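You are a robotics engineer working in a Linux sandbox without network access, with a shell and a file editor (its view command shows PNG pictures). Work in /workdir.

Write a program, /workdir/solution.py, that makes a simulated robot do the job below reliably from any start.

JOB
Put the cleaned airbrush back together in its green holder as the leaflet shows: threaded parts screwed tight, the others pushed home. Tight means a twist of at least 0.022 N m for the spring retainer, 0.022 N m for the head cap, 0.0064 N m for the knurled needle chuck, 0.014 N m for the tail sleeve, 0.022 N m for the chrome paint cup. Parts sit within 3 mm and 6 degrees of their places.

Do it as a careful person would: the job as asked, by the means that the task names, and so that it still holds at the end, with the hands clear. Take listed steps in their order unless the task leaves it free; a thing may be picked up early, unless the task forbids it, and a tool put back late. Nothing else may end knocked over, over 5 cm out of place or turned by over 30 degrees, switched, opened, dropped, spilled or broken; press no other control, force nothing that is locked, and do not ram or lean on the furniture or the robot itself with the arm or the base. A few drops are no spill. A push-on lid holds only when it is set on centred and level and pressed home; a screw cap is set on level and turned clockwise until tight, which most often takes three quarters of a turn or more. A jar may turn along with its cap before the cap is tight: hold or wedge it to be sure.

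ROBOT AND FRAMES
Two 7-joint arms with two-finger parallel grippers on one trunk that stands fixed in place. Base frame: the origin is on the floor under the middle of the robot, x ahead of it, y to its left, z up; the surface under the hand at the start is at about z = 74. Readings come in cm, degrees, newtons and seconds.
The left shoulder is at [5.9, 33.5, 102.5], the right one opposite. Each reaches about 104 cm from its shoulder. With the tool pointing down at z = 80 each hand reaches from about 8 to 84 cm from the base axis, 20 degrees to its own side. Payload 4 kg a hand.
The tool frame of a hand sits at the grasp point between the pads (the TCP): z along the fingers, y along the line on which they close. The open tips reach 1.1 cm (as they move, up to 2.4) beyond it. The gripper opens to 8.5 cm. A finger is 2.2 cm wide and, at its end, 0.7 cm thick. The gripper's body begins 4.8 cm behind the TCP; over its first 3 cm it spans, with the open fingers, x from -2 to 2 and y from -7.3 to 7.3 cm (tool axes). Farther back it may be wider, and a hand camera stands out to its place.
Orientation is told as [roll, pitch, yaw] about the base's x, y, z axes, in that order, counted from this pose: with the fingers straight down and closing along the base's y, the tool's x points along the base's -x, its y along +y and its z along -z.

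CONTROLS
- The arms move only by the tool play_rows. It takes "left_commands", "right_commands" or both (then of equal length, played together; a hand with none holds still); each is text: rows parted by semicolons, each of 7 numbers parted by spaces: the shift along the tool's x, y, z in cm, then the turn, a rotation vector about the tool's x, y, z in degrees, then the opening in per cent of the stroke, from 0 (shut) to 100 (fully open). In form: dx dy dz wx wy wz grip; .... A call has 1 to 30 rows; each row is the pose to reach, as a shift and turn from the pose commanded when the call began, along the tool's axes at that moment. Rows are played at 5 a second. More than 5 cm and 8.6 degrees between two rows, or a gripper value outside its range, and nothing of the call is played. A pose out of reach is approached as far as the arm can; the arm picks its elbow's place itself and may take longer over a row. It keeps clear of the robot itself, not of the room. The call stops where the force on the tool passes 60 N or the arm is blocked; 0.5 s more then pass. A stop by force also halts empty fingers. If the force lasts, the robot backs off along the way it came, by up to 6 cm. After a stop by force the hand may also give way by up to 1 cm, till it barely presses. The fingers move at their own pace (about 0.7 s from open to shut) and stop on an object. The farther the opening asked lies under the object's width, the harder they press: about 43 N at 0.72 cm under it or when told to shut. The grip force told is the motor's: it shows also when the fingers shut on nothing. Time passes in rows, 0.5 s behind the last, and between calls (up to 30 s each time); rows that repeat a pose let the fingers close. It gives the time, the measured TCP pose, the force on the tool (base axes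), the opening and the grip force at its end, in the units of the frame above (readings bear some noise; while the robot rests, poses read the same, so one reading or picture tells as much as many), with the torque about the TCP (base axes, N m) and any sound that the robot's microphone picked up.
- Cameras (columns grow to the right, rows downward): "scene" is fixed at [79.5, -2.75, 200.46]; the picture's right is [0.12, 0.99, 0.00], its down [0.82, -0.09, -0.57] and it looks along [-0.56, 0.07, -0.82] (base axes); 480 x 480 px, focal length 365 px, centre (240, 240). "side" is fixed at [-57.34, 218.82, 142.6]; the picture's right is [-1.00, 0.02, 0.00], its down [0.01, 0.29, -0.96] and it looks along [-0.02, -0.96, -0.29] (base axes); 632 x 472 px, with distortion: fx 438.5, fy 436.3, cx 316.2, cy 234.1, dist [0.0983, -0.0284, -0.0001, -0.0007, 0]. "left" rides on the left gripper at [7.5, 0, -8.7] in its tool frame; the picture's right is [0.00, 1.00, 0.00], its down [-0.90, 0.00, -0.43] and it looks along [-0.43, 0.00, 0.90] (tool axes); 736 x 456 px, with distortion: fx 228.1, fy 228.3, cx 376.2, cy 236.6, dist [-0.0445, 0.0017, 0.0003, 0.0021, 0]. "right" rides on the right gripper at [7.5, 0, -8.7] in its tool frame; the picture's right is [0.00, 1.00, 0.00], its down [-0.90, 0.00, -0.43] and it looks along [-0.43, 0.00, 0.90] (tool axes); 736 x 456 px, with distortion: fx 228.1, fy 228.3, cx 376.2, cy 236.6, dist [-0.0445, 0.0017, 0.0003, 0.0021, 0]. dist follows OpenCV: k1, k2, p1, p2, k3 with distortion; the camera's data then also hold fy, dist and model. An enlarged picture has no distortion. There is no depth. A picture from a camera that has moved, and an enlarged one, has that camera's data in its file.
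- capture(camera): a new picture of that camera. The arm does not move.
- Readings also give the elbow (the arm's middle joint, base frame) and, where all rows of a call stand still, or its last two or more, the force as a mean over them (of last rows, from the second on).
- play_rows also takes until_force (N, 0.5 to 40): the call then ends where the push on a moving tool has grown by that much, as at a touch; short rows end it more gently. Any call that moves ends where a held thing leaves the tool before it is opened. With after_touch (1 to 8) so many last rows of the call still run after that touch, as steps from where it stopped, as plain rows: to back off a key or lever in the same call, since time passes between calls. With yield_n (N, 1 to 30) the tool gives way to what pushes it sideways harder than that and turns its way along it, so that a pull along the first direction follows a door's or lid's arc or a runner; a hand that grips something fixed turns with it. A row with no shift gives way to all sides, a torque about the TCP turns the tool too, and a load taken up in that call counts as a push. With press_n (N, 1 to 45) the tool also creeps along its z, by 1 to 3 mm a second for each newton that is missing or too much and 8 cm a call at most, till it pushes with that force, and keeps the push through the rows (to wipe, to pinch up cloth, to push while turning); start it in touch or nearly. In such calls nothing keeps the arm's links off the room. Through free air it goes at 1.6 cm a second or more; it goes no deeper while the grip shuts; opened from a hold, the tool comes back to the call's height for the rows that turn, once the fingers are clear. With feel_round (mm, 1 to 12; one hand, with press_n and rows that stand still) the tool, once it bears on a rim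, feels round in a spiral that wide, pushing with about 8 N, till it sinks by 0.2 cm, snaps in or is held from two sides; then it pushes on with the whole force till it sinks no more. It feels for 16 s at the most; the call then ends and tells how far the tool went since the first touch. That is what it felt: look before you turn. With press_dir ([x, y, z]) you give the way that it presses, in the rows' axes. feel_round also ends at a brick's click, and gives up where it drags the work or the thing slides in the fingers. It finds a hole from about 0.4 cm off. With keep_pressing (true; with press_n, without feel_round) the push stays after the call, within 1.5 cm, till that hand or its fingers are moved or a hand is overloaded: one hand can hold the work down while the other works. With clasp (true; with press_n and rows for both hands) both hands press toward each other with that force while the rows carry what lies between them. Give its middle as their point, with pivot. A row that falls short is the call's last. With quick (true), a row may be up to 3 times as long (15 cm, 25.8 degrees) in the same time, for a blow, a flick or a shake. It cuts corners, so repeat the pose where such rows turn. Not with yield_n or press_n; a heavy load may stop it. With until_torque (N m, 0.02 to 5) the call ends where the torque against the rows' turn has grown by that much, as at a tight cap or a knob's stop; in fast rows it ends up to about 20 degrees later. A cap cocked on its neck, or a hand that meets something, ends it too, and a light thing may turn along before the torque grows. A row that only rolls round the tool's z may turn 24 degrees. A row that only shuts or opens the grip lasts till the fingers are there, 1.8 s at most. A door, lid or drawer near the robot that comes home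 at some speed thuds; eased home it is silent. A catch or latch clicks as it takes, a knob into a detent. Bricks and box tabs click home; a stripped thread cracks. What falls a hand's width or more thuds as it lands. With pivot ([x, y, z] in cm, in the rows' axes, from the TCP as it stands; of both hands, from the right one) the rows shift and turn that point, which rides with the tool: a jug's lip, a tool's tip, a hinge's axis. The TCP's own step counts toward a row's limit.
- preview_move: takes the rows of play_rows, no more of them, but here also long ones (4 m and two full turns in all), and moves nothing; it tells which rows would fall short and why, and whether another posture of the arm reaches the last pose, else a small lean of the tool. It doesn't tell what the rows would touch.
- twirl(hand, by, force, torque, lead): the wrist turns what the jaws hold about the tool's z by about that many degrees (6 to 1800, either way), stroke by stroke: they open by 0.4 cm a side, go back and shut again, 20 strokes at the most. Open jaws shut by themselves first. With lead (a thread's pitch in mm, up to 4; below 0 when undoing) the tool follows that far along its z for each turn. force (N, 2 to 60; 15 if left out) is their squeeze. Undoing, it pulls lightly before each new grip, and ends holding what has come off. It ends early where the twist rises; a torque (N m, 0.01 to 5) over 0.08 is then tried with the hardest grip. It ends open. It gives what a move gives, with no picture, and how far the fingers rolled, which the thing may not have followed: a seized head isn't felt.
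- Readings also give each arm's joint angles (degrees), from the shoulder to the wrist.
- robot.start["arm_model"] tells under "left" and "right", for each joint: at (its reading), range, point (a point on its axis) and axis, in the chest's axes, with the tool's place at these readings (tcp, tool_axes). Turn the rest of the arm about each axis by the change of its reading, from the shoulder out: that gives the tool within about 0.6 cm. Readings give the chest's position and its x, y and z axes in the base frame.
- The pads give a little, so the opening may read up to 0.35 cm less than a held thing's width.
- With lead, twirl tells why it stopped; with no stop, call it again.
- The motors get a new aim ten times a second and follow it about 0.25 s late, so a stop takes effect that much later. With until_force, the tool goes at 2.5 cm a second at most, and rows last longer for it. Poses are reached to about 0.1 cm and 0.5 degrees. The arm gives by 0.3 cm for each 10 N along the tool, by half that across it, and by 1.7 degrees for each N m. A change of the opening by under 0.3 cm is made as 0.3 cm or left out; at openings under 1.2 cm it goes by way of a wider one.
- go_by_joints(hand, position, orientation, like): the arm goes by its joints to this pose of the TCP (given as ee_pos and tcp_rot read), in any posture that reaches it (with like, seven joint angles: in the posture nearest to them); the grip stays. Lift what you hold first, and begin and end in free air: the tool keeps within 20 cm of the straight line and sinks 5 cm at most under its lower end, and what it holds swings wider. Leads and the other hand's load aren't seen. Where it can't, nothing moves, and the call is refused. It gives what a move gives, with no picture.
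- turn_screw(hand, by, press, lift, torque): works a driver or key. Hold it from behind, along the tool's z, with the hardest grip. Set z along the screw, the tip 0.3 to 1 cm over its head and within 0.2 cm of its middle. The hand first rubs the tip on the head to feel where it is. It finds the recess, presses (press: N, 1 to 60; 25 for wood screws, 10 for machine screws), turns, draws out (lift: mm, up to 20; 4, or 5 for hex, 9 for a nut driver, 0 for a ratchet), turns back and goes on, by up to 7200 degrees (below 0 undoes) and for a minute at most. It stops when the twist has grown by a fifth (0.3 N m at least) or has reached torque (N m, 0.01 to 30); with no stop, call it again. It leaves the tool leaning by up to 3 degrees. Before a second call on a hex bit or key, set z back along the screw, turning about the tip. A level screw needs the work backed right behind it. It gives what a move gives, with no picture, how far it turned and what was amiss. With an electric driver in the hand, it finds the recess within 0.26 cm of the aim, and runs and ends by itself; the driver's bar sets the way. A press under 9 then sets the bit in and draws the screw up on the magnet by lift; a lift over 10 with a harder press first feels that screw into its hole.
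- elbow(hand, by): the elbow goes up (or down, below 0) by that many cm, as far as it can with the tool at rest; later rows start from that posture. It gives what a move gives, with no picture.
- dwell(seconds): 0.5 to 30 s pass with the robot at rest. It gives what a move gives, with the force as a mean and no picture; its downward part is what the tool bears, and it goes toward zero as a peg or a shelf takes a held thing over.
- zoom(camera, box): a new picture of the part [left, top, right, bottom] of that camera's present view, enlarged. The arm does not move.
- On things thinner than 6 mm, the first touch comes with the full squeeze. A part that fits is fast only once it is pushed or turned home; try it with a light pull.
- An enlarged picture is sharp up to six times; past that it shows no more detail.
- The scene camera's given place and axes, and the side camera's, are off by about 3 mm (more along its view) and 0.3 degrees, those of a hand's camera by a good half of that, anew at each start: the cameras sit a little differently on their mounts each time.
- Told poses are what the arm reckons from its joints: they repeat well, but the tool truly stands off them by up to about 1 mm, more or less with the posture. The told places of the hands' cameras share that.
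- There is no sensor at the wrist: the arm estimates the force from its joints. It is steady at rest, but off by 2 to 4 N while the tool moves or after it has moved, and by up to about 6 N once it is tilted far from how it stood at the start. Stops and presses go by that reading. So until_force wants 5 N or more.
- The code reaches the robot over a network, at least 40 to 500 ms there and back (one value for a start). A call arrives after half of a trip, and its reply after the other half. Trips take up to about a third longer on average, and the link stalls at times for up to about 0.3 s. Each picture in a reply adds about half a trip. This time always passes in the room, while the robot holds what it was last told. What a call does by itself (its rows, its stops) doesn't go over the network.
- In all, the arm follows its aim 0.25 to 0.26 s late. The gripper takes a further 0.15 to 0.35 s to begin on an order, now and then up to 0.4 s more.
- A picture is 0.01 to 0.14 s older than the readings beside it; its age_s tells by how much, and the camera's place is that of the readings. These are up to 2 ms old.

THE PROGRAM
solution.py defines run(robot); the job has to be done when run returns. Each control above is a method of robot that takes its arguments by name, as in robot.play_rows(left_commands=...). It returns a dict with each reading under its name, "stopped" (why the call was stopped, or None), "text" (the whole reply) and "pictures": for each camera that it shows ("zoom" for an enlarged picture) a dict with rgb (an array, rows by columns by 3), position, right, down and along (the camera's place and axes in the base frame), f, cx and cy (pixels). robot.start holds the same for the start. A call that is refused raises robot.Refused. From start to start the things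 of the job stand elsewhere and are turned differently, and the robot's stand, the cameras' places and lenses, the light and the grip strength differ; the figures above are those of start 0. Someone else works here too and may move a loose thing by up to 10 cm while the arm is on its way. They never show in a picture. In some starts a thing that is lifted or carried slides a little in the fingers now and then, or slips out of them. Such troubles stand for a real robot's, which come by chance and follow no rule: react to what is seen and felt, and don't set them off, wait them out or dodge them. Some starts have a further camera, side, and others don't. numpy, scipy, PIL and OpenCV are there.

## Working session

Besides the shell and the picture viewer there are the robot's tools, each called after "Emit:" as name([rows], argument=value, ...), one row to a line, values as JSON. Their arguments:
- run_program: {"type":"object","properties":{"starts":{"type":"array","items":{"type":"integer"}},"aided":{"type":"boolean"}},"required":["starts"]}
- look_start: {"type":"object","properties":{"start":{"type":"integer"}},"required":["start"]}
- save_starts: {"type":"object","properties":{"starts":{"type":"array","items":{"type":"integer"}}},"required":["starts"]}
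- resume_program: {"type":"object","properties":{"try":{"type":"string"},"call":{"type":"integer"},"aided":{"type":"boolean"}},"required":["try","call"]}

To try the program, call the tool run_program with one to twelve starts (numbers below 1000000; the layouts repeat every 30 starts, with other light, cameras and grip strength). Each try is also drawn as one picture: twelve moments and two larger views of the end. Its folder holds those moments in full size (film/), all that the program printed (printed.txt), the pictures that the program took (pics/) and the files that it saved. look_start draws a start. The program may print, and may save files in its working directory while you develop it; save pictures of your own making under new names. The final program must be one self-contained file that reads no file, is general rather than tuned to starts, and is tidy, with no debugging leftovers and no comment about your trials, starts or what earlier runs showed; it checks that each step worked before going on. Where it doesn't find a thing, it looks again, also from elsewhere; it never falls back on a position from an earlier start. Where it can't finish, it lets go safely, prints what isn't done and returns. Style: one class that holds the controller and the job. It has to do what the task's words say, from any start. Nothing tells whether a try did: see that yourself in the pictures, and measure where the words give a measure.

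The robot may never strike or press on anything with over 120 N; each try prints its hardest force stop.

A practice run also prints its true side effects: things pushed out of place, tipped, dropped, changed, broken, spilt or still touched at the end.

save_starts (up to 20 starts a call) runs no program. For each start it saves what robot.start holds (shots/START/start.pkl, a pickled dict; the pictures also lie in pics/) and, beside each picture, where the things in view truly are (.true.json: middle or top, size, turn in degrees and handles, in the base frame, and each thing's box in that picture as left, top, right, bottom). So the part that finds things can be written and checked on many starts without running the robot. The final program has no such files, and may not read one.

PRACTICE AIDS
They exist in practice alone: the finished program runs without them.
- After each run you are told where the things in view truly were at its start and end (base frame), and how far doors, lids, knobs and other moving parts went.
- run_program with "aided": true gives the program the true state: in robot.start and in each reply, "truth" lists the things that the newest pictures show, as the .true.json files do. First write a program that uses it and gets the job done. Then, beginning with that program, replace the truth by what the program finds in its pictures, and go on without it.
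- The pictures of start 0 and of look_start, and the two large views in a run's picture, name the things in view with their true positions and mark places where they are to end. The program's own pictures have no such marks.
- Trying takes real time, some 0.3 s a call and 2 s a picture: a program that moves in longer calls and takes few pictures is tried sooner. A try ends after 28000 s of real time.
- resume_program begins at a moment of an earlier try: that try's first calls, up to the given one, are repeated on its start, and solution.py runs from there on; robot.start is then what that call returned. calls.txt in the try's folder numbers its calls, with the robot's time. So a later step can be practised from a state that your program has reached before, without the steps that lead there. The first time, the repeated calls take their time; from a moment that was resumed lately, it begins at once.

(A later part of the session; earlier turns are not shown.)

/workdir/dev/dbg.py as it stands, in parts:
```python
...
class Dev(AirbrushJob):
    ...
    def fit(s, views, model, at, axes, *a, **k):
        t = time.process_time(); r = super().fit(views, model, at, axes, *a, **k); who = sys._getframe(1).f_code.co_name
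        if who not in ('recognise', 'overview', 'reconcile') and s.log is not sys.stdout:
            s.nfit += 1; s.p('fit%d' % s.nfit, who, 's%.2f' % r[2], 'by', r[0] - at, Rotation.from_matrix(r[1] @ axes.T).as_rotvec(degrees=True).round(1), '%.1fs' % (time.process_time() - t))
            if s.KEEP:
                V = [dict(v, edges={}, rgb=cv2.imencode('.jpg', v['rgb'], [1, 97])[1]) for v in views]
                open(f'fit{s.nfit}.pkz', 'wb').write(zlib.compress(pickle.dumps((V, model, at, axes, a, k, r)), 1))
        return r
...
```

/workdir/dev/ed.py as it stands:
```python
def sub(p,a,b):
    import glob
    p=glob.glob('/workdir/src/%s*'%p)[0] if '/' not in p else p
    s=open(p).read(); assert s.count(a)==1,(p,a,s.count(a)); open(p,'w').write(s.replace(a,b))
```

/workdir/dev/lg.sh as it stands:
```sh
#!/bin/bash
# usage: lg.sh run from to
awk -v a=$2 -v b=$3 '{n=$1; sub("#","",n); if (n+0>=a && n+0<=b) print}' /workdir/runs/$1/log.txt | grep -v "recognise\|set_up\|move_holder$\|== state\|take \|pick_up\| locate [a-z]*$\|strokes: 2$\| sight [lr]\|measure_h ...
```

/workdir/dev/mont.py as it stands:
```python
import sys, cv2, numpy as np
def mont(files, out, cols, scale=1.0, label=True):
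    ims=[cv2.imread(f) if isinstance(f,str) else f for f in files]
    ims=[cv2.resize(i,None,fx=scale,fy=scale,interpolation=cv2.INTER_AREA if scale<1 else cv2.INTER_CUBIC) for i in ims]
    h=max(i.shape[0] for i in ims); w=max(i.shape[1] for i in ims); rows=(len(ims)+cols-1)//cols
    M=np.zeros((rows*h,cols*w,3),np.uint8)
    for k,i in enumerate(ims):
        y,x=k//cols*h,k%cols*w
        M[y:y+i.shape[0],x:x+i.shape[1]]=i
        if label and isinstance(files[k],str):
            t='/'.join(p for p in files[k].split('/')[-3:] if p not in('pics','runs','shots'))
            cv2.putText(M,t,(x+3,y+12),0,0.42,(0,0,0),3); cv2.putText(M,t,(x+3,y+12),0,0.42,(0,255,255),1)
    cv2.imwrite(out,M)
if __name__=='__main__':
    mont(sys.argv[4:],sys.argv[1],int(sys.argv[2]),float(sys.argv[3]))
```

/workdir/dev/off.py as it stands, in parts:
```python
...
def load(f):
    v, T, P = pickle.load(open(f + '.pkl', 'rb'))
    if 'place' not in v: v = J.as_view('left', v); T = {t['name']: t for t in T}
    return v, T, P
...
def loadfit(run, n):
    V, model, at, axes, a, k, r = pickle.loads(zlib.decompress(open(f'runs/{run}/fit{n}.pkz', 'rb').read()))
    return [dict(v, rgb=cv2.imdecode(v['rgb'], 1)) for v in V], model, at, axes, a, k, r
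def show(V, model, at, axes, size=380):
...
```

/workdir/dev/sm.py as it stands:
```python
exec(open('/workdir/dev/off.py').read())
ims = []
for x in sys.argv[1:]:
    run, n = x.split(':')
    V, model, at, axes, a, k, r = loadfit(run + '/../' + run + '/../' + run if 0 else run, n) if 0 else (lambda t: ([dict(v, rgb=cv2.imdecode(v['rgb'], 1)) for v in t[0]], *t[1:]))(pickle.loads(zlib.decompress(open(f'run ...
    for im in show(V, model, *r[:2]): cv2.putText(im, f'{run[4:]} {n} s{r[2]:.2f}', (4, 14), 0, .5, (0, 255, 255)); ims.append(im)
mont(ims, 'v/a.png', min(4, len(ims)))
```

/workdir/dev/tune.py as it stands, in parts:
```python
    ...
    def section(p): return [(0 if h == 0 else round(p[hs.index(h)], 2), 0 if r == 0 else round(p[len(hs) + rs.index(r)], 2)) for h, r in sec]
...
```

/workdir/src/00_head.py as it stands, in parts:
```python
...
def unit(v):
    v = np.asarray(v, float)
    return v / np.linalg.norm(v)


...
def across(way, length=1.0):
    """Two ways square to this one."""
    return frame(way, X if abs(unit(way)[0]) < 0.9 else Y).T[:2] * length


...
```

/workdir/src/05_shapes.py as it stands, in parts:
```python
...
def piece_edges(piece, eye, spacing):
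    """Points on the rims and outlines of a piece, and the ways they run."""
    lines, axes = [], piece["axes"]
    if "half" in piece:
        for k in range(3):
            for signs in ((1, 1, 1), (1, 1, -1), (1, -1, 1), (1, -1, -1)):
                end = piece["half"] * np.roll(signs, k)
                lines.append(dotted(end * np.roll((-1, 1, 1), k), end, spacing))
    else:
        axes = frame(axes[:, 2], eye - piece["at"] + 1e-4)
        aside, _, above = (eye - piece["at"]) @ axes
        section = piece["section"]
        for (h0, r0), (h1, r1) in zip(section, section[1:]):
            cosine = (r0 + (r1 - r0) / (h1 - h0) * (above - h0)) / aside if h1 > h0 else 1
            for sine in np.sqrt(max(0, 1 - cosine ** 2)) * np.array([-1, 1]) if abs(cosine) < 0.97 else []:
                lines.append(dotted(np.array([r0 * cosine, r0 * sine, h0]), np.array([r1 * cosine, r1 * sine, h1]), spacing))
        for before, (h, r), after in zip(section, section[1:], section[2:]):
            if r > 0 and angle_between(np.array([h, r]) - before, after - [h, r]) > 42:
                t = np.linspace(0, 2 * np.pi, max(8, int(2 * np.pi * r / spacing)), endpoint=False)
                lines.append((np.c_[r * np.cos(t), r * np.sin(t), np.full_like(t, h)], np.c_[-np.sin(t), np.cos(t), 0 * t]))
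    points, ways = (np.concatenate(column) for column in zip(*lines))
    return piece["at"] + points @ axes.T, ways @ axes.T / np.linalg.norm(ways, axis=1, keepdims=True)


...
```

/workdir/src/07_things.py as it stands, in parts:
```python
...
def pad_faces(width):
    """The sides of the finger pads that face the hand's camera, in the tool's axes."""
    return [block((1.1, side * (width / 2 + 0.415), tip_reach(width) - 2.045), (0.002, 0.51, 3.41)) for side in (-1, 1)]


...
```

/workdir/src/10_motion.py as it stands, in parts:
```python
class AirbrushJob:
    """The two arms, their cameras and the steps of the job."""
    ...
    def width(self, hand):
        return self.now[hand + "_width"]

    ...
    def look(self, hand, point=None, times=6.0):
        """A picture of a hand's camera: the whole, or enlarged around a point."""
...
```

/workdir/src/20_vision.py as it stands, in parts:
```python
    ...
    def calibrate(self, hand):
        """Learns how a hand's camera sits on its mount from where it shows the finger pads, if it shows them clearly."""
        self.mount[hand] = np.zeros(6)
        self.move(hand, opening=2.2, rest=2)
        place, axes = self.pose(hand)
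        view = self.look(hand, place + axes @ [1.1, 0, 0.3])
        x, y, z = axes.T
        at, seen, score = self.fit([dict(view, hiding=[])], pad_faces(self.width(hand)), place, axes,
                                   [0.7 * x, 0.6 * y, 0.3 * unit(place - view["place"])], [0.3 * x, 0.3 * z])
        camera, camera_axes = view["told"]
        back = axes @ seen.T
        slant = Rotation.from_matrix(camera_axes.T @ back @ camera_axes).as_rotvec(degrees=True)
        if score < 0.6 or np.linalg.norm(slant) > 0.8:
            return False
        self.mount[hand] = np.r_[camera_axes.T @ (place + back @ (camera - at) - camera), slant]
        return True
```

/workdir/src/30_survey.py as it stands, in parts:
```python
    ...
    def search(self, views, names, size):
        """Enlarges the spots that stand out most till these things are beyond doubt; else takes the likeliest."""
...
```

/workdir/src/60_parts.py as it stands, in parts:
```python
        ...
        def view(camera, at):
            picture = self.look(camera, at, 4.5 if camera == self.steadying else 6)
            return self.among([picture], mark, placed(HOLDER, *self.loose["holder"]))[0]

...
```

```bash
cd /workdir; cat > /tmp/k1.py <<'EOF'
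exec(open('/workdir/dev/off.py').read())
import re
rows = []
for f in sorted(glob.glob('runs/05[456]_start*/log.txt')):
    run = f.split('/')[1]
    for n in re.findall(r'fit(\d+) calibrate', open(f).read()):
        V, model, at, axes, a, k, r = loadfit(run, n); v = V[0]; x, y, z = axes.T; t = time.process_time()
        sight = unit(at - v['place'])
        near = max((AirbrushJob.fit(J, V, model, at + d * sight, axes, across(sight, 0.6)) for d in np.linspace(-0.7, 0.7, 11)), key=lambda f: f[2])[0]
        at2, seen, score = AirbrushJob.fit(J, V, model, near, axes, 0.05 * axes.T, [0.2 * x, 0.2 * z])
        rows.append((int(run.split('start')[1]), v['hand'][0], '%.2f %s %s' % (score, (at2 - at) @ axes, Rotation.from_matrix(axes.T @ seen).as_rotvec(degrees=True).round(1)[[0, 2]]), round(time.process_time() - t, 1)))
import itertools
for k, g in itertools.groupby(sorted(rows, key=lambda r: r[:2]), key=lambda r: r[:2]): print(*k, ' | '.join(r[2] for r in list(g)[-3:]))
print(min(r[2] for r in rows), max(r[3] for r in rows))
EOF
python3 /tmp/k1.py | sed 's/  */ /g'
```

```text
0 l 1.03 [-0.09 -0.02 -0.03] [ 0. -0.] | 1.03 [-0.1 -0.01 -0.01] [-0. 0.1] | 1.02 [-0.09 0.01 -0.04] [-0. 0.]
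0 r 1.05 [-0.21 0.25 -0.03] [-0.3 -0.2] | 1.05 [-0.23 0.22 -0.02] [-0.2 -0.2] | 1.05 [-0.25 0.22 0.02] [-0.2 -0.2]
1 l 1.04 [-0.18 0.1 0.02] [0. 0.] | 1.05 [-0.19 0.11 0.07] [ 0. -0.] | 1.04 [-0.2 0.08 0.04] [-0.1 0. ]
1 r 1.04 [ 0.06 0.06 -0.28] [ 0.1 -0. ] | 1.04 [ 0.06 0.02 -0.25] [ 0.1 -0. ] | 1.03 [ 0.05 0.03 -0.25] [ 0.1 -0.1]
2 l 1.05 [ 0.15 0.06 -0.31] [0. 0.1] | 1.04 [ 0.11 0.07 -0.32] [0.1 0.1]
2 r 1.01 [-0.08 -0.07 -0.26] [-0.2 -0.1] | 1.00 [-0.08 -0.07 -0.27] [-0.2 -0.1]
3 l 1.04 [-0.12 -0.28 0.3 ] [-0. 0.1] | 1.04 [-0.11 -0.28 0.31] [-0. 0.1] | 1.06 [-0.14 -0.29 0.32] [-0. 0.1]
3 r 0.99 [ 0.08 -0.25 -0.02] [0.1 0.2] | 1.00 [ 0.07 -0.25 -0.02] [0. 0.2] | 1.00 [ 0.04 -0.25 -0.02] [0. 0.2]
4 l 0.94 [ 0.01 -0.07 -0.21] [0.1 0.4] | 0.94 [-0.01 -0.08 -0.24] [0.1 0.2] | 0.95 [-0.04 -0.08 -0.21] [0.1 0.4]
4 r 0.93 [ 0.17 -0.16 -0.43] [0.1 0.2] | 0.92 [ 0.12 -0.15 -0.43] [ 0.1 -0.1] | 0.93 [ 0.12 -0.15 -0.44] [ 0.1 -0. ]
5 l 1.03 [-0.24 0.1 0.47] [ 0. -0.] | 1.03 [-0.24 0.13 0.47] [0. 0.] | 1.04 [-0.22 0.12 0.46] [ 0.1 -0. ]
5 r 1.03 [-0.19 -0.08 0.01] [-0.1 0.1] | 1.03 [-0.18 -0.08 0.04] [-0.1 0.1] | 1.03 [-0.22 -0.08 0.04] [-0.1 0. ]
7 l 0.99 [-0.04 -0.02 0.16] [-0. 0.2] | 1.00 [-0.03 -0. 0.19] [-0.1 0.2]
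7 r 1.05 [-0.13 -0.07 0.06] [-0.1 0.1] | 1.05 [-0.11 -0.06 0.03] [-0.1 0. ]
10 l 1.06 [-0.05 0.12 -0.06] [0. 0.1] | 1.06 [-0.05 0.11 -0.07] [-0.1 0. ] | 1.06 [-0.04 0.12 -0.05] [ 0. -0.]
10 r 1.04 [-0.14 -0.06 -0.11] [0.1 0.1] | 1.04 [-0.12 -0.1 -0.12] [0.1 0.1] | 1.04 [-0.15 -0.05 -0.11] [0.1 0.1]
12 l 1.05 [ 0.24 -0.13 -0.19] [-0. 0.2] | 1.04 [ 0.19 -0.13 -0.2 ] [-0. 0.2] | 1.03 [ 0.25 -0.12 -0.15] [0.1 0.3]
12 r 1.02 [0.01 0.02 0.12] [0. 0.1] | 1.03 [-0. 0.01 0.12] [0.1 0.1] | 1.03 [ 0.02 -0. 0.11] [0. 0.1]
13 l 1.03 [ 0.07 -0.08 0.21] [0. 0.] | 1.03 [ 0.04 -0.08 0.2 ] [0. 0.2] | 1.03 [ 0.05 -0.08 0.2 ] [0. 0.1]
13 r 1.06 [ 0.07 0.08 -0.02] [-0. 0.1] | 1.06 [ 0.04 0.09 -0.01] [-0. 0.] | 1.06 [ 0.06 0.1 -0.01] [-0.1 0. ]
16 l 1.02 [ 0.04 -0.13 0.4 ] [-0. -0.2] | 1.02 [ 0.04 -0.14 0.4 ] [-0. -0.2] | 1.02 [ 0.04 -0.14 0.4 ] [-0. -0.2]
16 r 1.04 [ 0.23 0.15 -0.01] [0.2 0.1] | 1.03 [ 0.21 0.17 -0.01] [0.2 0.1] | 1.05 [ 0.19 0.14 -0.02] [0.3 0. ]
18 l 1.00 [ 0.04 0.16 -0.1 ] [-0.1 0.1] | 1.00 [ 0.06 0.18 -0.1 ] [-0.2 0. ] | 1.00 [ 0.06 0.18 -0.11] [-0.1 0. ]
18 r 1.04 [ 0.14 -0.01 0.05] [-0.1 0.1] | 1.04 [ 0.08 -0.03 0.07] [-0.1 0.2] | 1.04 [ 0.13 -0.01 0.03] [-0.1 0.2]
0.92 [ 0.12 -0.15 -0.43] [ 0.1 -0.1] 3.5
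```

```bash
cd /workdir; cat dev/ed.py; python3 - <<'EOF'
exec(open('dev/ed.py').read())
sub('20_', '''        view = self.look(hand, place + axes @ [1.1, 0, 0.3])
        x, y, z = axes.T
        at, seen, score = self.fit([dict(view, hiding=[])], pad_faces(self.width(hand)), place, axes,
                                   [0.7 * x, 0.6 * y, 0.3 * unit(place - view["place"])], [0.3 * x, 0.3 * z])
''', '''        view = dict(self.look(hand, place + axes @ [1.1, 0, 0.3]), hiding=[])
        pads, sight = pad_faces(self.width(hand)), unit(place - view["place"])
        at = max((self.fit([view], pads, place + depth * sight, axes, across(sight, 0.6)) for depth in np.linspace(-0.7, 0.7, 11)),
                 key=lambda found: found[2])[0]
        at, seen, score = self.fit([view], pads, at, axes, 0.05 * axes.T, 0.2 * axes.T[::2])
''')
sub('20_', 'if score < 0.6 or', 'if score < 0.8 or')
EOF
dev/lg.sh 056_start16 176 226 | head -40; echo; dev/lg.sh 056_start16 420 580 | grep -v "hold nothing" | head -70
```

```text
def sub(p,a,b):
    import glob
    p=glob.glob('/workdir/src/%s*'%p)[0] if '/' not in p else p
    s=open(p).read(); assert s.count(a)==1,(p,a,s.count(a)); open(p,'w').write(s.replace(a,b))
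#180 fit21 locate s0.58 by [ 0.04  0.06 -0.05] [ 0.  -0.   0.2] 2.7s
#180 -> [29.06 -0.67 78.49] t0.0 h83.5 true [29.0, -0.7, 78.5] y-97 t0
#184 fit22 locate s0.57 by [-0.02 -0.02  0.  ] [0. 0. 0.] 0.4s
#184 -> [29.04 -0.69 78.49] t0.0 h83.5 true [29.0, -0.7, 78.5] y-97 t0
#186 -> l [29.1, -0.18, 83.87] F [0.2 1.4 0.4] w 1.27 38 [0.1, 0.0, 83.7] [  83.   34.   40.  113.  150.  -45. -109.]
#186 line_up right retainer
#197 fit23 sight s0.57 by [ 0.13 -0.47  0.3 ] [0. 0. 0.] 0.6s
#198 fit24 agreeing s0.54 by [0.24 0.18 0.04] [0. 0. 0.] 0.2s
#198 fit25 measure_held s0.41 by [-0.03 -0.15 -0.14] [-0.   0.4 -0. ] 0.6s
#198 fit26 measure_held s0.37 by [-0.29 -0.09  0.46] [-0.  2. -0.] 1.1s
#198 fit27 measure_held s0.41 by [-0.02 -0.    0.04] [0. 0. 0.] 0.4s
#198 -> in hand [-0.04 -0.15  2.97] [ 0.  0. -1.] [28.02 -8.36 82.03] t89.8 h263.8 true [28.2, -8.2, 81.9] y174 t90
#198 enter right retainer
#200 slide_in right retainer 0.3
#207 -> push 5.4 short 0.35 [28.76 -6.92 82.3 ] dF [-0.8 -5.4  0.7] w 1.2
#207 screw_tight right retainer
#207 -> push 5.4 short 0.35 [28.76 -6.92 82.3 ] dF [-0.8 -5.4  0.7] w 1.2
#210 >> fingers rolled: 0.0 | strokes: 0 | stopped: the jaws are shut, and hold nothing
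#212 >> fingers rolled: 0.0 | strokes: 0 | stopped: the jaws are shut, and hold nothing
#214 >> fingers rolled: 0.0 | strokes: 0 | stopped: the jaws are shut, and hold nothing
#216 >> fingers rolled: 0.0 | strokes: 0 | stopped: the jaws are shut, and hold nothing
#218 >> fingers rolled: 0.0 | strokes: 0 | stopped: the jaws are shut, and hold nothing
#220 >> fingers rolled: 0.0 | strokes: 0 | stopped: the jaws are shut, and hold nothing
#222 >> fingers rolled: 0.0 | strokes: 0 | stopped: the jaws are shut, and hold nothing
#224 >> fingers rolled: 0.0 | strokes: 0 | stopped: the jaws are shut, and hold nothing
#226 >> fingers rolled: 0.0 | strokes: 0 | stopped: the jaws are shut, and hold nothing

#463 measure_short right tail
#469 fit42 sight s0.72 by [-0.22  0.07 -0.13] [0. 0. 0.] 0.7s
#470 fit43 agreeing s0.61 by [ 0.08 -0.08 -0.01] [0. 0. 0.] 0.3s
#470 fit44 measure_short s0.33 by [-0.12 -0.4  -0.13] [0. 0. 0.] 0.3s
#470 -> short 0.81 [28.44 -7.81 82.13] t90.0 h264.8 true [32.8, -20.8, 75.5] y-129 t94 barrel [29.1  -0.63 82.13] true [29.2, -0.1, 80.6] y-134 t90
#470 grip_again right tail
#475  l [29.24, -0.15, 83.83] F [-2.1  0.   0.8] w 1.27 38 [0.0, 0.0, 84.9] [  83.   34.   40.  112.  150.  -45. -110.]
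#475  r [28.42, -8.08, 82.1] F [ 0.1 -1.   0.1] w 2.39 0 [101.9, 90.0, 6.6] [-26.  88.  -9. 136. 100. -70.  41.]
#475 recover
#480 find tail
#489 -> tail s0.75 [ 32.76 -20.81  75.52] t88.9 h143.8 true [32.8, -20.8, 75.5] y-129 t94
#489 fit_part tail
#490 grasp left tail
#498 fit45 locate s0.82 by [0.   0.01 0.13] [-2.5 -3.8 -0.5] 1.1s
#498 -> [ 32.79 -20.79  75.43] t93.4 h143.3 true [32.8, -20.8, 75.5] y-129 t94
#502 fit46 locate s0.82 by [-0.06  0.03 -0.02] [0. 0. 0.] 0.2s
#502 -> [ 32.73 -20.76  75.41] t93.4 h143.3 true [32.8, -20.8, 75.5] y-129 t94
#506 -> l [34.92, -22.42, 77.57] F [0.2 0.7 0.6] w 1.25 39 [0.0, 15.1, 143.5] [ 78.  52.  22.  83. 163. -35. 163.]
#507 hand_over left
#510 grasp right tail
#520 fit47 locate s0.79 by [-0.11  0.14  0.14] [-0.8 -0.1 -1. ] 0.8s
#520 -> [ 46.3  -12.73  90.04] t89.3 h269.0 true [46.4, -12.8, 90.0] y0 t89
#524 fit48 locate s0.80 by [-0.01 -0.   -0.17] [0. 0. 0.] 0.1s
#524 -> [ 46.29 -12.74  89.87] t89.3 h269.0 true [46.4, -12.8, 89.9] y0 t89
#528 -> r [46.36, -13.35, 89.84] F [ 0.7 -6.1  0.4] w 1.27 38 [5.3, 89.3, -85.7] [-30.  66. -21. 109. 114. -74. -13.]
#533 steady_barrel left
#541 fit49 locate s0.39 by [ 0.16 -0.05 -0.08] [ 0.  -0.   0.8] 3.2s
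#541 TROUBLE the holder is not where it was ['locate', 'give_up_place']
#541  l [29.27, -0.11, 87.74] F [-0.1  0.6  0.1] w 2.39 0 [-0.1, -0.2, 84.8] [  85.   29.   43.  110.  155.  -50. -114.]
#541  r [46.3, -17.2, 92.99] F [-0.3 -1.  -0.2] w 1.27 39 [1.8, 89.3, -89.2] [-34.  62. -19. 108. 117. -79. -17.]
#541 recover
#543 find holder
#552 -> holder s0.28 [29.46 -0.55 78.54] t0.0 h85.3 true [29.2, -0.6, 78.4] y-95 t3
#554 -> holder s0.25 [29.53 -1.52 78.54] t0.0 h86.5 true [29.2, -0.6, 78.4] y-95 t3
#556 -> holder s0.19 [ 59.06 -24.9   77.64] t0.0 h178.4 true [29.2, -0.6, 78.4] y-95 t3
#562 -> holder s0.31 [29.42 -0.66 78.54] t0.0 h84.9 true [29.2, -0.6, 78.4] y-95 t3
#564 -> holder s0.24 [29.34 -1.55 78.54] t0.0 h86.7 true [29.2, -0.6, 78.4] y-95 t3
#566 -> holder s0.18 [ 57.96 -32.96  77.64] t0.0 h180.4 true [29.2, -0.6, 78.4] y-95 t3
#572 -> holder s0.26 [29.43 -0.7  78.54] t0.0 h85.9 true [29.2, -0.6, 78.4] y-95 t3
#574 -> holder s0.23 [29.5  -1.37 78.54] t0.0 h87.5 true [29.2, -0.6, 78.4] y-95 t3
#576 -> holder s0.16 [ 59.62 -19.93  77.64] t0.0 h358.6 true [29.2, -0.6, 78.4] y-95 t3
#576 TROUBLE not to be found: holder ['find']
#576  l [41.63, 2.0, 105.87] F [1.  1.2 1.1] w 2.39 0 [0.2, -0.1, 0.2] [ 76.  30.  60.  77. 154. -87. -19.]
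#576  r [41.27, -22.0, 105.91] F [ 0.1  2.3 -0.4] w 1.27 39 [0.2, 0.2, -0.1] [ 78.  25.  89.  96. 155. -84.  13.]
#576 recover
#579 put_down right
```

```bash
cd /workdir; python3 dev/sm.py 056_start16:23 056_start16:28 056_start18:36 056_start18:40 056_start16:25 056_start16:24
```

```text
(no output)
```

View /workdir/v/a.png

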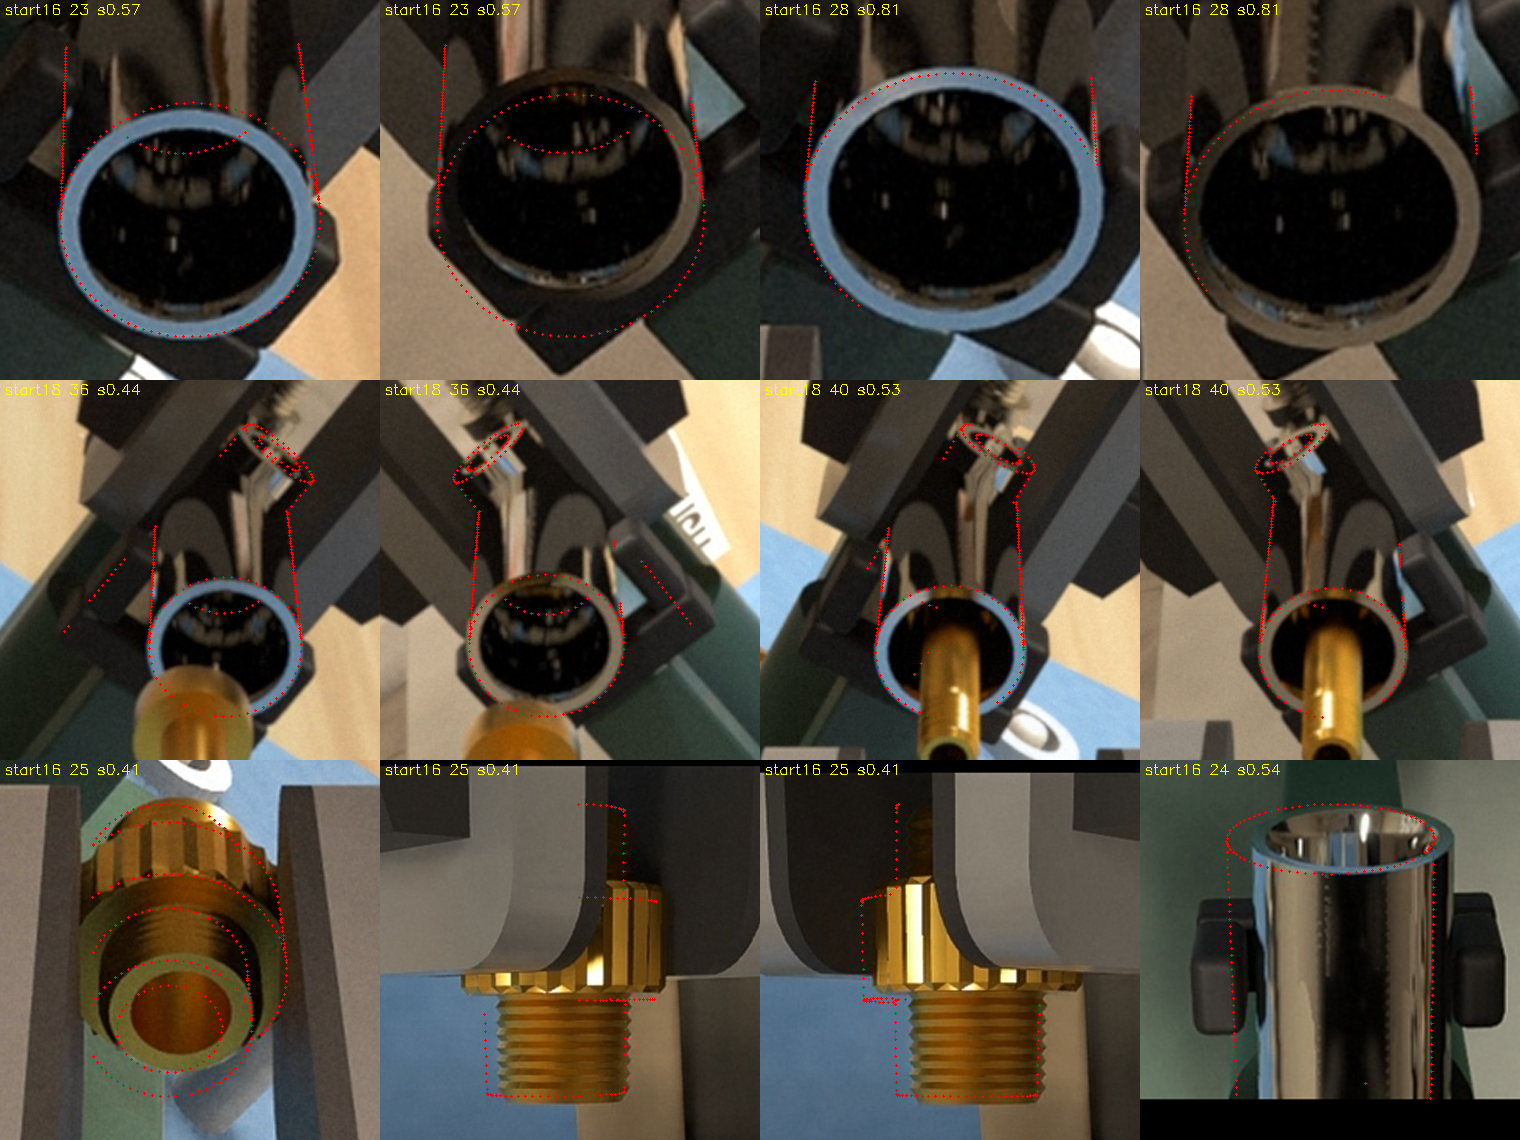

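```bash
cd /workdir; python3 - <<'EOF'
exec(open('dev/ed.py').read())
sub('05_', '''        for before, (h, r), after in zip(section, section[1:], section[2:]):''', '''        for before, (h, r), after in zip(section, section[1:], [*section[2:], section[1]]):''')
EOF
cat > /tmp/k2.py <<'EOF'
exec(open('/workdir/dev/off.py').read())
import re
from multiprocessing import Pool
jobs = []
for f in sorted(glob.glob('runs/05[456]_start*/log.txt')):
    run = f.split('/')[1]; part = None
    for l in open(f):
        m = re.search(r' sight \w+ (\w+)', l)
        if m: part = m.group(1); armed = 2
        m = re.search(r'fit(\d+) (sight|agreeing)', l)
        if m and part and armed: armed -= 1; jobs.append((run, int(m.group(1)), part, m.group(2)))
def one(j):
    V, model, at, axes, a, k, r = loadfit(j[0], j[1]); q = AirbrushJob.fit(J, V, model, at, axes, *a, **k)
    return j, r, q
if __name__ == '__main__':
    R = Pool(2).map(one, jobs); pickle.dump(R, open('/tmp/k2.pkl', 'wb'))
    import collections; S = collections.defaultdict(list)
    for j, r, q in R:
        S[j[2:]].append(q[2])
        if np.linalg.norm(q[0] - r[0]) > 0.1: print(*j, '%.2f->%.2f' % (r[2], q[2]), q[0] - r[0])
    for k in sorted(S): print(k, len(S[k]), np.quantile(S[k], [0, .1, .5]).round(2))
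EOF
time python3 /tmp/k2.py
```

```text
055_start0 38 cap sight 0.27->0.27 [ 0.04 -0.17 -0.1 ]
055_start13 44 needle sight 0.58->0.65 [ 0.03  0.13 -0.01]
055_start7 32 cap sight 0.65->0.53 [-0.02  0.13  0.02]
056_start0 54 lid sight 0.45->0.50 [-0.04  0.08  0.16]
056_start1 48 needle sight 0.53->0.57 [ 0.06  0.24 -0.05]
056_start1 49 needle agreeing 0.26->0.05 [-0.11  0.06  0.01]
056_start10 55 lid sight 0.56->0.53 [-0.05 -0.07 -0.1 ]
056_start13 46 chuck sight 0.67->0.72 [ 0.06  0.17 -0.05]
056_start16 23 retainer sight 0.57->0.69 [ 0.06  0.16 -0.05]
056_start16 24 retainer agreeing 0.54->0.56 [-0.14  0.01 -0.  ]
056_start5 23 retainer sight 0.11->0.11 [ 0.21  0.2  -0.08]
056_start5 26 retainer sight 0.15->0.11 [ 0.17 -0.33  0.07]
056_start5 29 retainer sight 0.16->0.16 [ 0.06 -0.6   0.27]
056_start5 34 tail sight 0.17->0.84 [0.47 0.24 1.28]
056_start5 37 tail sight 0.13->0.15 [ 0.26  0.41 -0.05]
056_start5 40 tail sight 0.14->0.81 [0.59 0.51 1.18]
('cap', 'agreeing') 19 [0.18 0.22 0.39]
('cap', 'sight') 20 [0.19 0.27 0.47]
('chuck', 'agreeing') 3 [0.45 0.48 0.59]
('chuck', 'sight') 3 [0.72 0.73 0.75]
('cup', 'agreeing') 11 [0.28 0.44 0.48]
('cup', 'sight') 11 [0.31 0.39 0.46]
('lid', 'agreeing') 13 [0.31 0.35 0.64]
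('lid', 'sight') 13 [0.34 0.43 0.5 ]
('needle', 'agreeing') 10 [0.05 0.36 0.58]
('needle', 'sight') 10 [0.5  0.5  0.68]
('nozzle', 'agreeing') 31 [0.35 0.45 0.49]
('nozzle', 'sight') 31 [0.41 0.43 0.54]
('retainer', 'agreeing') 7 [0.34 0.37 0.43]
('retainer', 'sight') 10 [0.11 0.11 0.46]
('spring', 'agreeing') 4 [0.51 0.51 0.54]
('spring', 'sight') 4 [0.68 0.69 0.73]
('tail', 'agreeing') 2 [0.57 0.57 0.57]
('tail', 'sight') 5 [0.15 0.4  0.8 ]
('trigger', 'agreeing') 4 [0.35 0.37 0.43]
('trigger', 'sight') 4 [0.42 0.43 0.47]
('tube', 'agreeing') 10 [0.26 0.32 0.55]
('tube', 'sight') 10 [0.41 0.47 0.54]
real	1m27.386s
user	2m49.194s
sys	0m2.228s
```

```bash
cd /workdir; grep -n "section\[1\]\]" src/05_shapes.py; grep -n "depth in" src/20_vision.py; cat > /tmp/k3.py <<'EOF'
exec(open('/workdir/dev/off.py').read())
R = pickle.load(open('/tmp/k2.pkl', 'rb')); ims = []
want = sys.argv[1:]
for j, r, q in R:
    if f'{j[0]}:{j[1]}' in want:
        V, model, *_ = loadfit(j[0], j[1])
        for im in show(V, model, *q[:2]): cv2.putText(im, f'{j[0][2:]} {j[1]} {j[2]} s{q[2]:.2f}', (4, 14), 0, .5, (0, 255, 255)); ims.append(im)
mont(ims, 'v/a.png', 4)
EOF
python3 - <<'EOF'
import pickle
for j, r, q in pickle.load(open('/tmp/k2.pkl', 'rb')):
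    if j[2] == 'cap': print(j[0][2:], j[1], j[3][:2], '%.2f' % q[2], end=' | ')
EOF
echo; dev/lg.sh 056_start12 150 420 | grep -v "in hand\|measure_held" | head -70
```

```text
58:        for before, (h, r), after in zip(section, section[1:], [*section[2:], section[1]]):
152:        at = max((self.fit([view], pads, place + depth * sight, axes, across(sight, 0.6)) for depth in np.linspace(-0.7, 0.7, 11)),
5_start0 34 si 0.63 | 5_start0 35 ag 0.60 | 5_start0 38 si 0.27 | 5_start0 39 ag 0.34 | 5_start10 49 si 0.66 | 5_start10 50 ag 0.68 | 5_start10 53 si 0.27 | 5_start10 54 ag 0.26 | 5_start10 56 si 0.30 | 5_start10 57 ag 0.56 | 5_start18 33 si 0.66 | 5_start18 34 ag 0.59 | 5_start18 37 si 0.45 | 5_start18 38 ag 0.32 | 5_start3 32 si 0.42 | 5_start3 33 ag 0.55 | 5_start3 36 si 0.19 | 5_start3 39 si 0.33 | 5_start3 40 ag 0.39 | 5_start3 42 si 0.33 | 5_start3 43 ag 0.35 | 5_start4 42 si 0.61 | 5_start4 43 ag 0.61 | 5_start4 46 si 0.40 | 5_start4 47 ag 0.36 | 5_start7 29 si 0.49 | 5_start7 30 ag 0.35 | 5_start7 32 si 0.53 | 5_start7 33 ag 0.67 | 6_start12 27 si 0.61 | 6_start12 28 ag 0.18 | 6_start12 31 si 0.60 | 6_start12 32 ag 0.20 | 6_start12 35 si 0.59 | 6_start12 36 ag 0.22 | 6_start7 40 si 0.48 | 6_start7 41 ag 0.55 | 6_start7 45 si 0.47 | 6_start7 46 ag 0.43 | 
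#153 grasp right barrel
#161 fit9 locate s0.53 by [-0.3   0.3   0.06] [ 0.  -0.  -0.8] 1.0s
#161 -> [43.18 -6.45 75.61] t90.0 h90.1 true [42.7, -6.8, 75.5] y0 t89
#165 fit10 locate s0.56 by [-0.14  0.04  0.08] [0. 0. 0.] 0.1s
#165 -> [43.05 -6.41 75.69] t90.0 h90.1 true [42.7, -6.8, 75.5] y0 t89
#167 -> r [44.05, -6.45, 76.87] F [-1.6 -0.8  0.4] w 7.6 40 [0.0, 30.1, 0.3] [ 39.  60.  25.  72. 149. -82.  -6.]
#174 fit11 locate s0.66 by [-0.05  0.17  0.27] [-0.   0.  -0.1] 1.8s
#174 -> [59.04 -6.16 78.81] t0.0 h179.9 true [59.0, -6.3, 78.5] y-1 t0
#174 fit12 agreeing s0.65 by [-0.16 -0.03 -0.11] [0. 0. 0.] 0.3s
#174 fit13 agreeing s0.70 by [0.15 0.   0.06] [0. 0. 0.] 0.2s
#181 fit16 agreeing s0.72 by [-0.14 -0.01 -0.1 ] [0. 0. 0.] 0.3s
#181 fit17 agreeing s0.67 by [ 0.15 -0.    0.06] [0. 0. 0.] 0.3s
#181 fit18 seat_barrel s0.43 by [ 0.12 -0.08 -0.07] [-1.9 -0.  -0. ] 1.8s
#184 grasp left holder
#192 fit19 locate s0.64 by [-0.06 -0.15  0.09] [ 0.  -0.   0.1] 3.7s
#192 -> [58.98 -6.31 78.89] t0.0 h179.9 true [59.0, -6.3, 78.5] y-1 t0
#196 fit20 locate s0.48 by [-0.01  0.01 -0.  ] [0. 0. 0.] 0.7s
#196 -> [58.97 -6.3  78.89] t0.0 h179.9 true [59.0, -6.3, 78.5] y-1 t0
#198 -> l [58.69, -6.31, 81.49] F [-1.4  0.3 -0.1] w 1.84 40 [-0.1, -0.2, -0.2] [ 51.  63.  41.  52. 143. -75. -19.]
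#198 put_down left -93.5822394239295
#206 fit_part nozzle
#206 grasp left nozzle
#215 fit21 locate s0.85 by [ 0.05 -0.02  0.4 ] [0. 0. 0.] 0.3s
#215 -> [46.02  5.03 77.65] t0.0 h0.0 true [46.0, 5.0, 77.3] y-90 t0
#219 fit22 locate s0.81 by [-0.02  0.04 -0.  ] [0. 0. 0.] 0.1s
#219 -> [46.    5.07 77.65] t0.0 h0.0 true [46.0, 5.0, 77.3] y-90 t0
#225  l [46.02, 5.08, 79.62] F [-1.2  0.5 -1.1] w 1.79 0 [0.1, 0.2, -60.1] [ 64.  50.  49.  98. 135. -54.  63.]
#225  r [52.3, -46.39, 105.87] F [-0.8 -1.   0.2] w 8.51 0 [0.0, 0.1, 0.1] [ 18.  31.  60.  75. 153. -88.  39.]
#225 recover
#227 fit_part cap
#227 grasp left cap
#235 fit23 locate s0.76 by [ 0.06 -0.08  0.3 ] [0. 0. 0.] 0.2s
#235 -> [54.03  5.02 77.55] t0.0 h0.0 true [54.0, 5.0, 77.2] y-90 t0
#239 fit24 locate s0.59 by [ 0.   -0.02  0.  ] [0. 0. 0.] 0.1s
#239 -> [54.03  5.   77.55] t0.0 h0.0 true [54.0, 5.0, 77.2] y-90 t0
#242 -> l [54.04, 4.94, 79.27] F [-1.8  1.1 -0.6] w 1.15 40 [0.1, 0.1, -45.0] [ 53.  54.  42.  82. 141. -59.  43.]
#245 steady_barrel right
#253 fit25 locate s0.61 by [-0.1  -0.09  0.1 ] [ 0.  -0.  -0.2] 2.7s
#253 -> [40.24  2.41 78.64] t0.0 h86.2 true [40.3, 2.4, 78.5] y-94 t0
#257 fit26 locate s0.49 by [0.   0.02 0.  ] [0. 0. 0.] 0.4s
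#257 -> [40.24  2.44 78.64] t0.0 h86.2 true [40.3, 2.4, 78.5] y-94 t0
#263 -> r [40.26, 2.92, 84.02] F [-0.4 -1.4  1.5] w 1.28 40 [-0.1, 0.0, -93.5] [  70.   42.   38.   94.  149.  -55. -114.]
#263 line_up left cap
#274 fit27 sight s0.62 by [-0.01  0.25 -0.1 ] [0. 0. 0.] 0.6s
#275 fit28 agreeing s0.18 by [-0.08 -0.57  0.11] [0. 0. 0.] 0.2s
#275 TROUBLE a camera doesn't show the airbrush clearly ['sight', 'agreeing']
#275  l [40.96, 13.13, 82.12] F [-2.1  0.3  2.2] w 1.15 40 [-90.1, 52.1, -3.8] [-25.  76. -11. 108. 116. -78.  37.]
#275  r [40.26, 2.92, 84.02] F [-0.4 -1.4  1.6] w 1.28 40 [-0.1, 0.0, -93.5] [  70.   42.   38.   94.  149.  -55. -114.]
#275 recover
#280 fit_part cap
#283 steady_barrel right
#291 fit29 locate s0.60 by [-0.01 -0.02  0.03] [-0.   0.   0.1] 3.3s
#291 -> [40.23  2.42 78.68] t0.0 h86.2 true [40.3, 2.4, 78.5] y-94 t0
#295 fit30 locate s0.49 by [ 0.01  0.02 -0.  ] [0. 0. 0.] 0.5s
#295 -> [40.24  2.43 78.68] t0.0 h86.2 true [40.3, 2.4, 78.5] y-94 t0
#297 -> r [40.3, 2.94, 84.06] F [ 0.1 -1.1  2.6] w 1.28 40 [0.0, -0.1, -93.9] [  70.   43.   39.   94.  149.  -55. -114.]
#297 line_up left cap
#308 fit31 sight s0.60 by [ 0.02  0.26 -0.14] [0. 0. 0.] 0.7s
#309 fit32 agreeing s0.20 by [-0.05 -0.58  0.12] [0. 0. 0.] 0.2s
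#309 TROUBLE a camera doesn't show the airbrush clearly ['sight', 'agreeing']
#309  l [41.01, 13.07, 82.14] F [-2.8  0.2  1.6] w 1.15 40 [-90.0, 52.1, -3.9] [-25.  76. -11. 108. 116. -78.  37.]
#309  r [40.3, 2.94, 84.06] F [-0.1 -1.2  2.6] w 1.28 40 [0.0, -0.2, -93.9] [  70.   43.   39.   94.  149.  -55. -114.]
#309 recover
#314 fit_part cap
#317 steady_barrel right
#325 fit33 locate s0.61 by [-0.03 -0.01 -0.03] [ 0.  -0.  -0.1] 3.3s
#325 -> [40.21  2.42 78.65] t0.0 h86.1 true [40.3, 2.4, 78.5] y-94 t0
#329 fit34 locate s0.51 by [ 0.02 -0.13  0.  ] [0. 0. 0.] 0.5s
#329 -> [40.23  2.29 78.65] t0.0 h86.1 true [40.3, 2.4, 78.5] y-94 t0
#331 -> r [40.24, 2.81, 84.04] F [-0.5  0.2  1.1] w 1.28 40 [0.0, -0.2, -93.8] [  70.   42.   38.   94.  150.  -55. -114.]
```

```bash
cd /workdir; cat > /tmp/h1.py <<'EOF'
import re, glob, numpy as np
n = 0
for f in sorted(glob.glob('runs/05[0-6]_start*/log.txt')):
    part = None
    for l in open(f):
        m = re.search(r'line_up \w+ (\w+)', l)
        if m: part = m.group(1)
        if 'seat_barrel' in l: part = None
        m = re.search(r'in hand \[(.*?)\] \[(.*?)\] \[(.*?)\] t(\S+) .*true \[(.*?)\] y\S+ t(\d+)', l)
        if m and part:
            n += 1; p = np.array(m.group(1).split(), float); t = int(m.group(6)); e = np.array(m.group(3).split(), float) - np.array(m.group(5).split(','), float)
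            up = part in ('trigger', 'cup', 'lid')
            if abs(t - (0 if up else 90)) > 5 or abs(e).max() > 0.4: print(f[5:-8], part, p, 'est t', m.group(4), 'true t', t, 'err', e.round(1))
        m = re.search(r'TROUBLE the (\w+) has left the fingers (.*)', l)
        if m: print('   ', f[5:-8], 'LEFT', m.group(1), m.group(2).replace("'", '').replace(', check_hold', ''))
print(n)
EOF
python3 /tmp/h1.py
```

```text
053_start12 spring [-0.02  0.1   4.04] est t 89.9 true t 90 err [ 0.2  1.  -0. ]
053_start18 spring [0.09 0.06 3.96] est t 89.6 true t 90 err [ 0.1  0.8 -0.1]
053_start7 spring [-0.42  0.13  3.88] est t 84.8 true t 90 err [-0.1  0.8 -0.6]
054_start1 needle [0.57 0.1  8.72] est t 93.1 true t 91 err [-0.4 -2.9 -0.4]
054_start12 lid [-0.61 -0.04  4.19] est t 3.6 true t 0 err [-0.2 -0.5 -0.8]
054_start13 needle [0.47 0.15 8.82] est t 91.8 true t 91 err [-0.2 -2.9 -0.2]
054_start18 nozzle [ 0.11 -0.1   3.04] est t 80.2 true t 98 err [ 0.  -0.3  0.2]
    054_start3 LEFT lid [reach, travel, hop]
    054_start4 LEFT lid [travel, travel, hop]
    054_start5 LEFT tube [travel, travel, hop]
    054_start5 LEFT spring [travel, travel, hop]
054_start5 needle [0.36 0.06 9.07] est t 91.8 true t 91 err [-0.1 -1.9 -0.2]
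    055_start1 LEFT tube [reach, move, play]
    055_start12 LEFT cup [shift, move, play]
055_start16 retainer [-0.3  -0.02  3.81] est t 90.1 true t 90 err [-0.2  0.5 -0.2]
    055_start3 LEFT nozzle [enter_map, move, play]
055_start4 nozzle [ 0.23 -0.01  2.15] est t 94.7 true t 123 err [-0.1  0.6  0.3]
    055_start5 LEFT barrel [reach, travel, hop]
    055_start7 LEFT nozzle [enter_map, move, play]
056_start1 tube [-0.58  0.11  4.81] est t 84.7 true t 69 err [ 0.3 -0.9  0.3]
    056_start1 LEFT chuck [travel, travel, hop]
    056_start13 LEFT tube [rise, move, play]
056_start4 cup [ 0.   -0.14  4.21] est t 2.5 true t 2 err [ 0.1 -0.1  0.4]
    056_start4 LEFT lid [reach, move, play]
98
```

```bash
cd /workdir; cat > /tmp/h2.py <<'EOF'
import re, glob, pickle, numpy as np
np.set_printoptions(precision=1, suppress=True)
for f in sorted(glob.glob('runs/05[3-6]_start*/log.txt')):
    L = open(f).read().split('\n'); d = f[:-8]
    for i, l in enumerate(L):
        m = re.search(r'#(\d+) TROUBLE the (\w+) has left the fingers', l)
        if not m or 'enter_map' in l: continue
        B = pickle.load(open(sorted(glob.glob(d + '/state_*.pkl'), key=lambda s: abs(int(s.split('_')[-1][:-4]) - int(m.group(1))))[0], 'rb'))['board']
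        hands = [(np.array(re.search(r'\[(.*?)\]', x).group(1).split(','), float) - B[0]) @ B[1] for x in L[i + 1:i + 3]]
        t = next((re.search(r'true \[(.*?)\] y\S+ (t\d+)', x) for x in L[i:i + 25] if f'-> {m.group(2)} s' in x and 'true' in x), None)
        after = [re.sub(r' \[.*', '', x.split('TROUBLE ')[1]) for x in L[i + 1:] if 'TROUBLE' in x][:3]
        got = next((x.split()[0] for x in L[i:] if re.search(r'line_up \w+ ' + m.group(2), x)), None)
        print(d[5:], m.group(1), m.group(2), 'hands', *hands, 'lands', t and ((np.array(t.group(1).split(','), float) - B[0]) @ B[1], t.group(2)), 'next line_up', got, after)
EOF
python3 /tmp/h2.py
```

```text
054_start3 490 lid hands [-1.7 -0.2 23.4] [  0. -40.  31.] lands (array([-0.6,  2.9,  0.9]), 't0') next line_up #549 ["a camera doesn't show the airbrush clearly", 'the lid is not where it was']
054_start4 586 lid hands [ 0. 40. 31.] [-1.1 -8.6 26.3] lands (array([1.9, 1.1, 0.9]), 't0') next line_up #641 ["the lid isn't on the barrel", 'no hand can move the lid']
054_start5 176 tube hands [-11.7   9.5   8.9] [-12.6  -4.6  12.1] lands (array([-12.3,  -1.4,   0.3]), 't93') next line_up None ['no hand can move the tube', 'no hand can move the tube', 'no hand can move the tube']
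054_start5 309 spring hands [-11.6   9.1   8.8] [-12.4  -4.3  12.4] lands (array([-13.1,  -2.3,   0.4]), 't91') next line_up None ['no hand can move the spring', "a camera doesn't show the airbrush clearly", "a camera doesn't show the airbrush clearly"]
055_start1 386 tube hands [-11.6   9.2   8.9] [-12.5  -4.9   9.2] lands (array([-11.3,  -1.3,   0.3]), 't93') next line_up #465 ['stopped in row 2 (right hand): the force on the tool passed its limit at 98 N (the readings are from after the stop); the commanded pose is now the measured one', 'the holder is not where it was']
055_start12 78 cup hands [-13.1 -11.1  10. ] [  0. -40.  31.] lands (array([-13.6, -10.6,   1.7]), 't0') next line_up None ['not to be found: cup', 'not to be found: cup']
055_start5 115 barrel hands [ 0. 24. 31.] [-4.8  1.7 15. ] lands (array([0.3, 6.1, 0.6]), 't89') next line_up None ['no hand can move the barrel', 'no hand can move the barrel']
056_start1 544 chuck hands [-12.    9.4   9. ] [ -3.6 -15.7  18.5] lands (array([-9.3, -6. ,  0.4]), 't90') next line_up None ['no hand can move the chuck', 'no hand can move the chuck']
056_start13 265 tube hands [-0. 40. 31.] [ -2.5 -11.5  16. ] lands (array([ -2.3, -11.5,   2.2]), 't0') next line_up None ['no hand can move the tube', 'no hand can move the tube', 'the fingers meet 0.00 cm on the needle, not 0.14']
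056_start4 387 lid hands [ 5.1  0.7 18.6] [  0. -40.  31.] lands None next line_up None []
```

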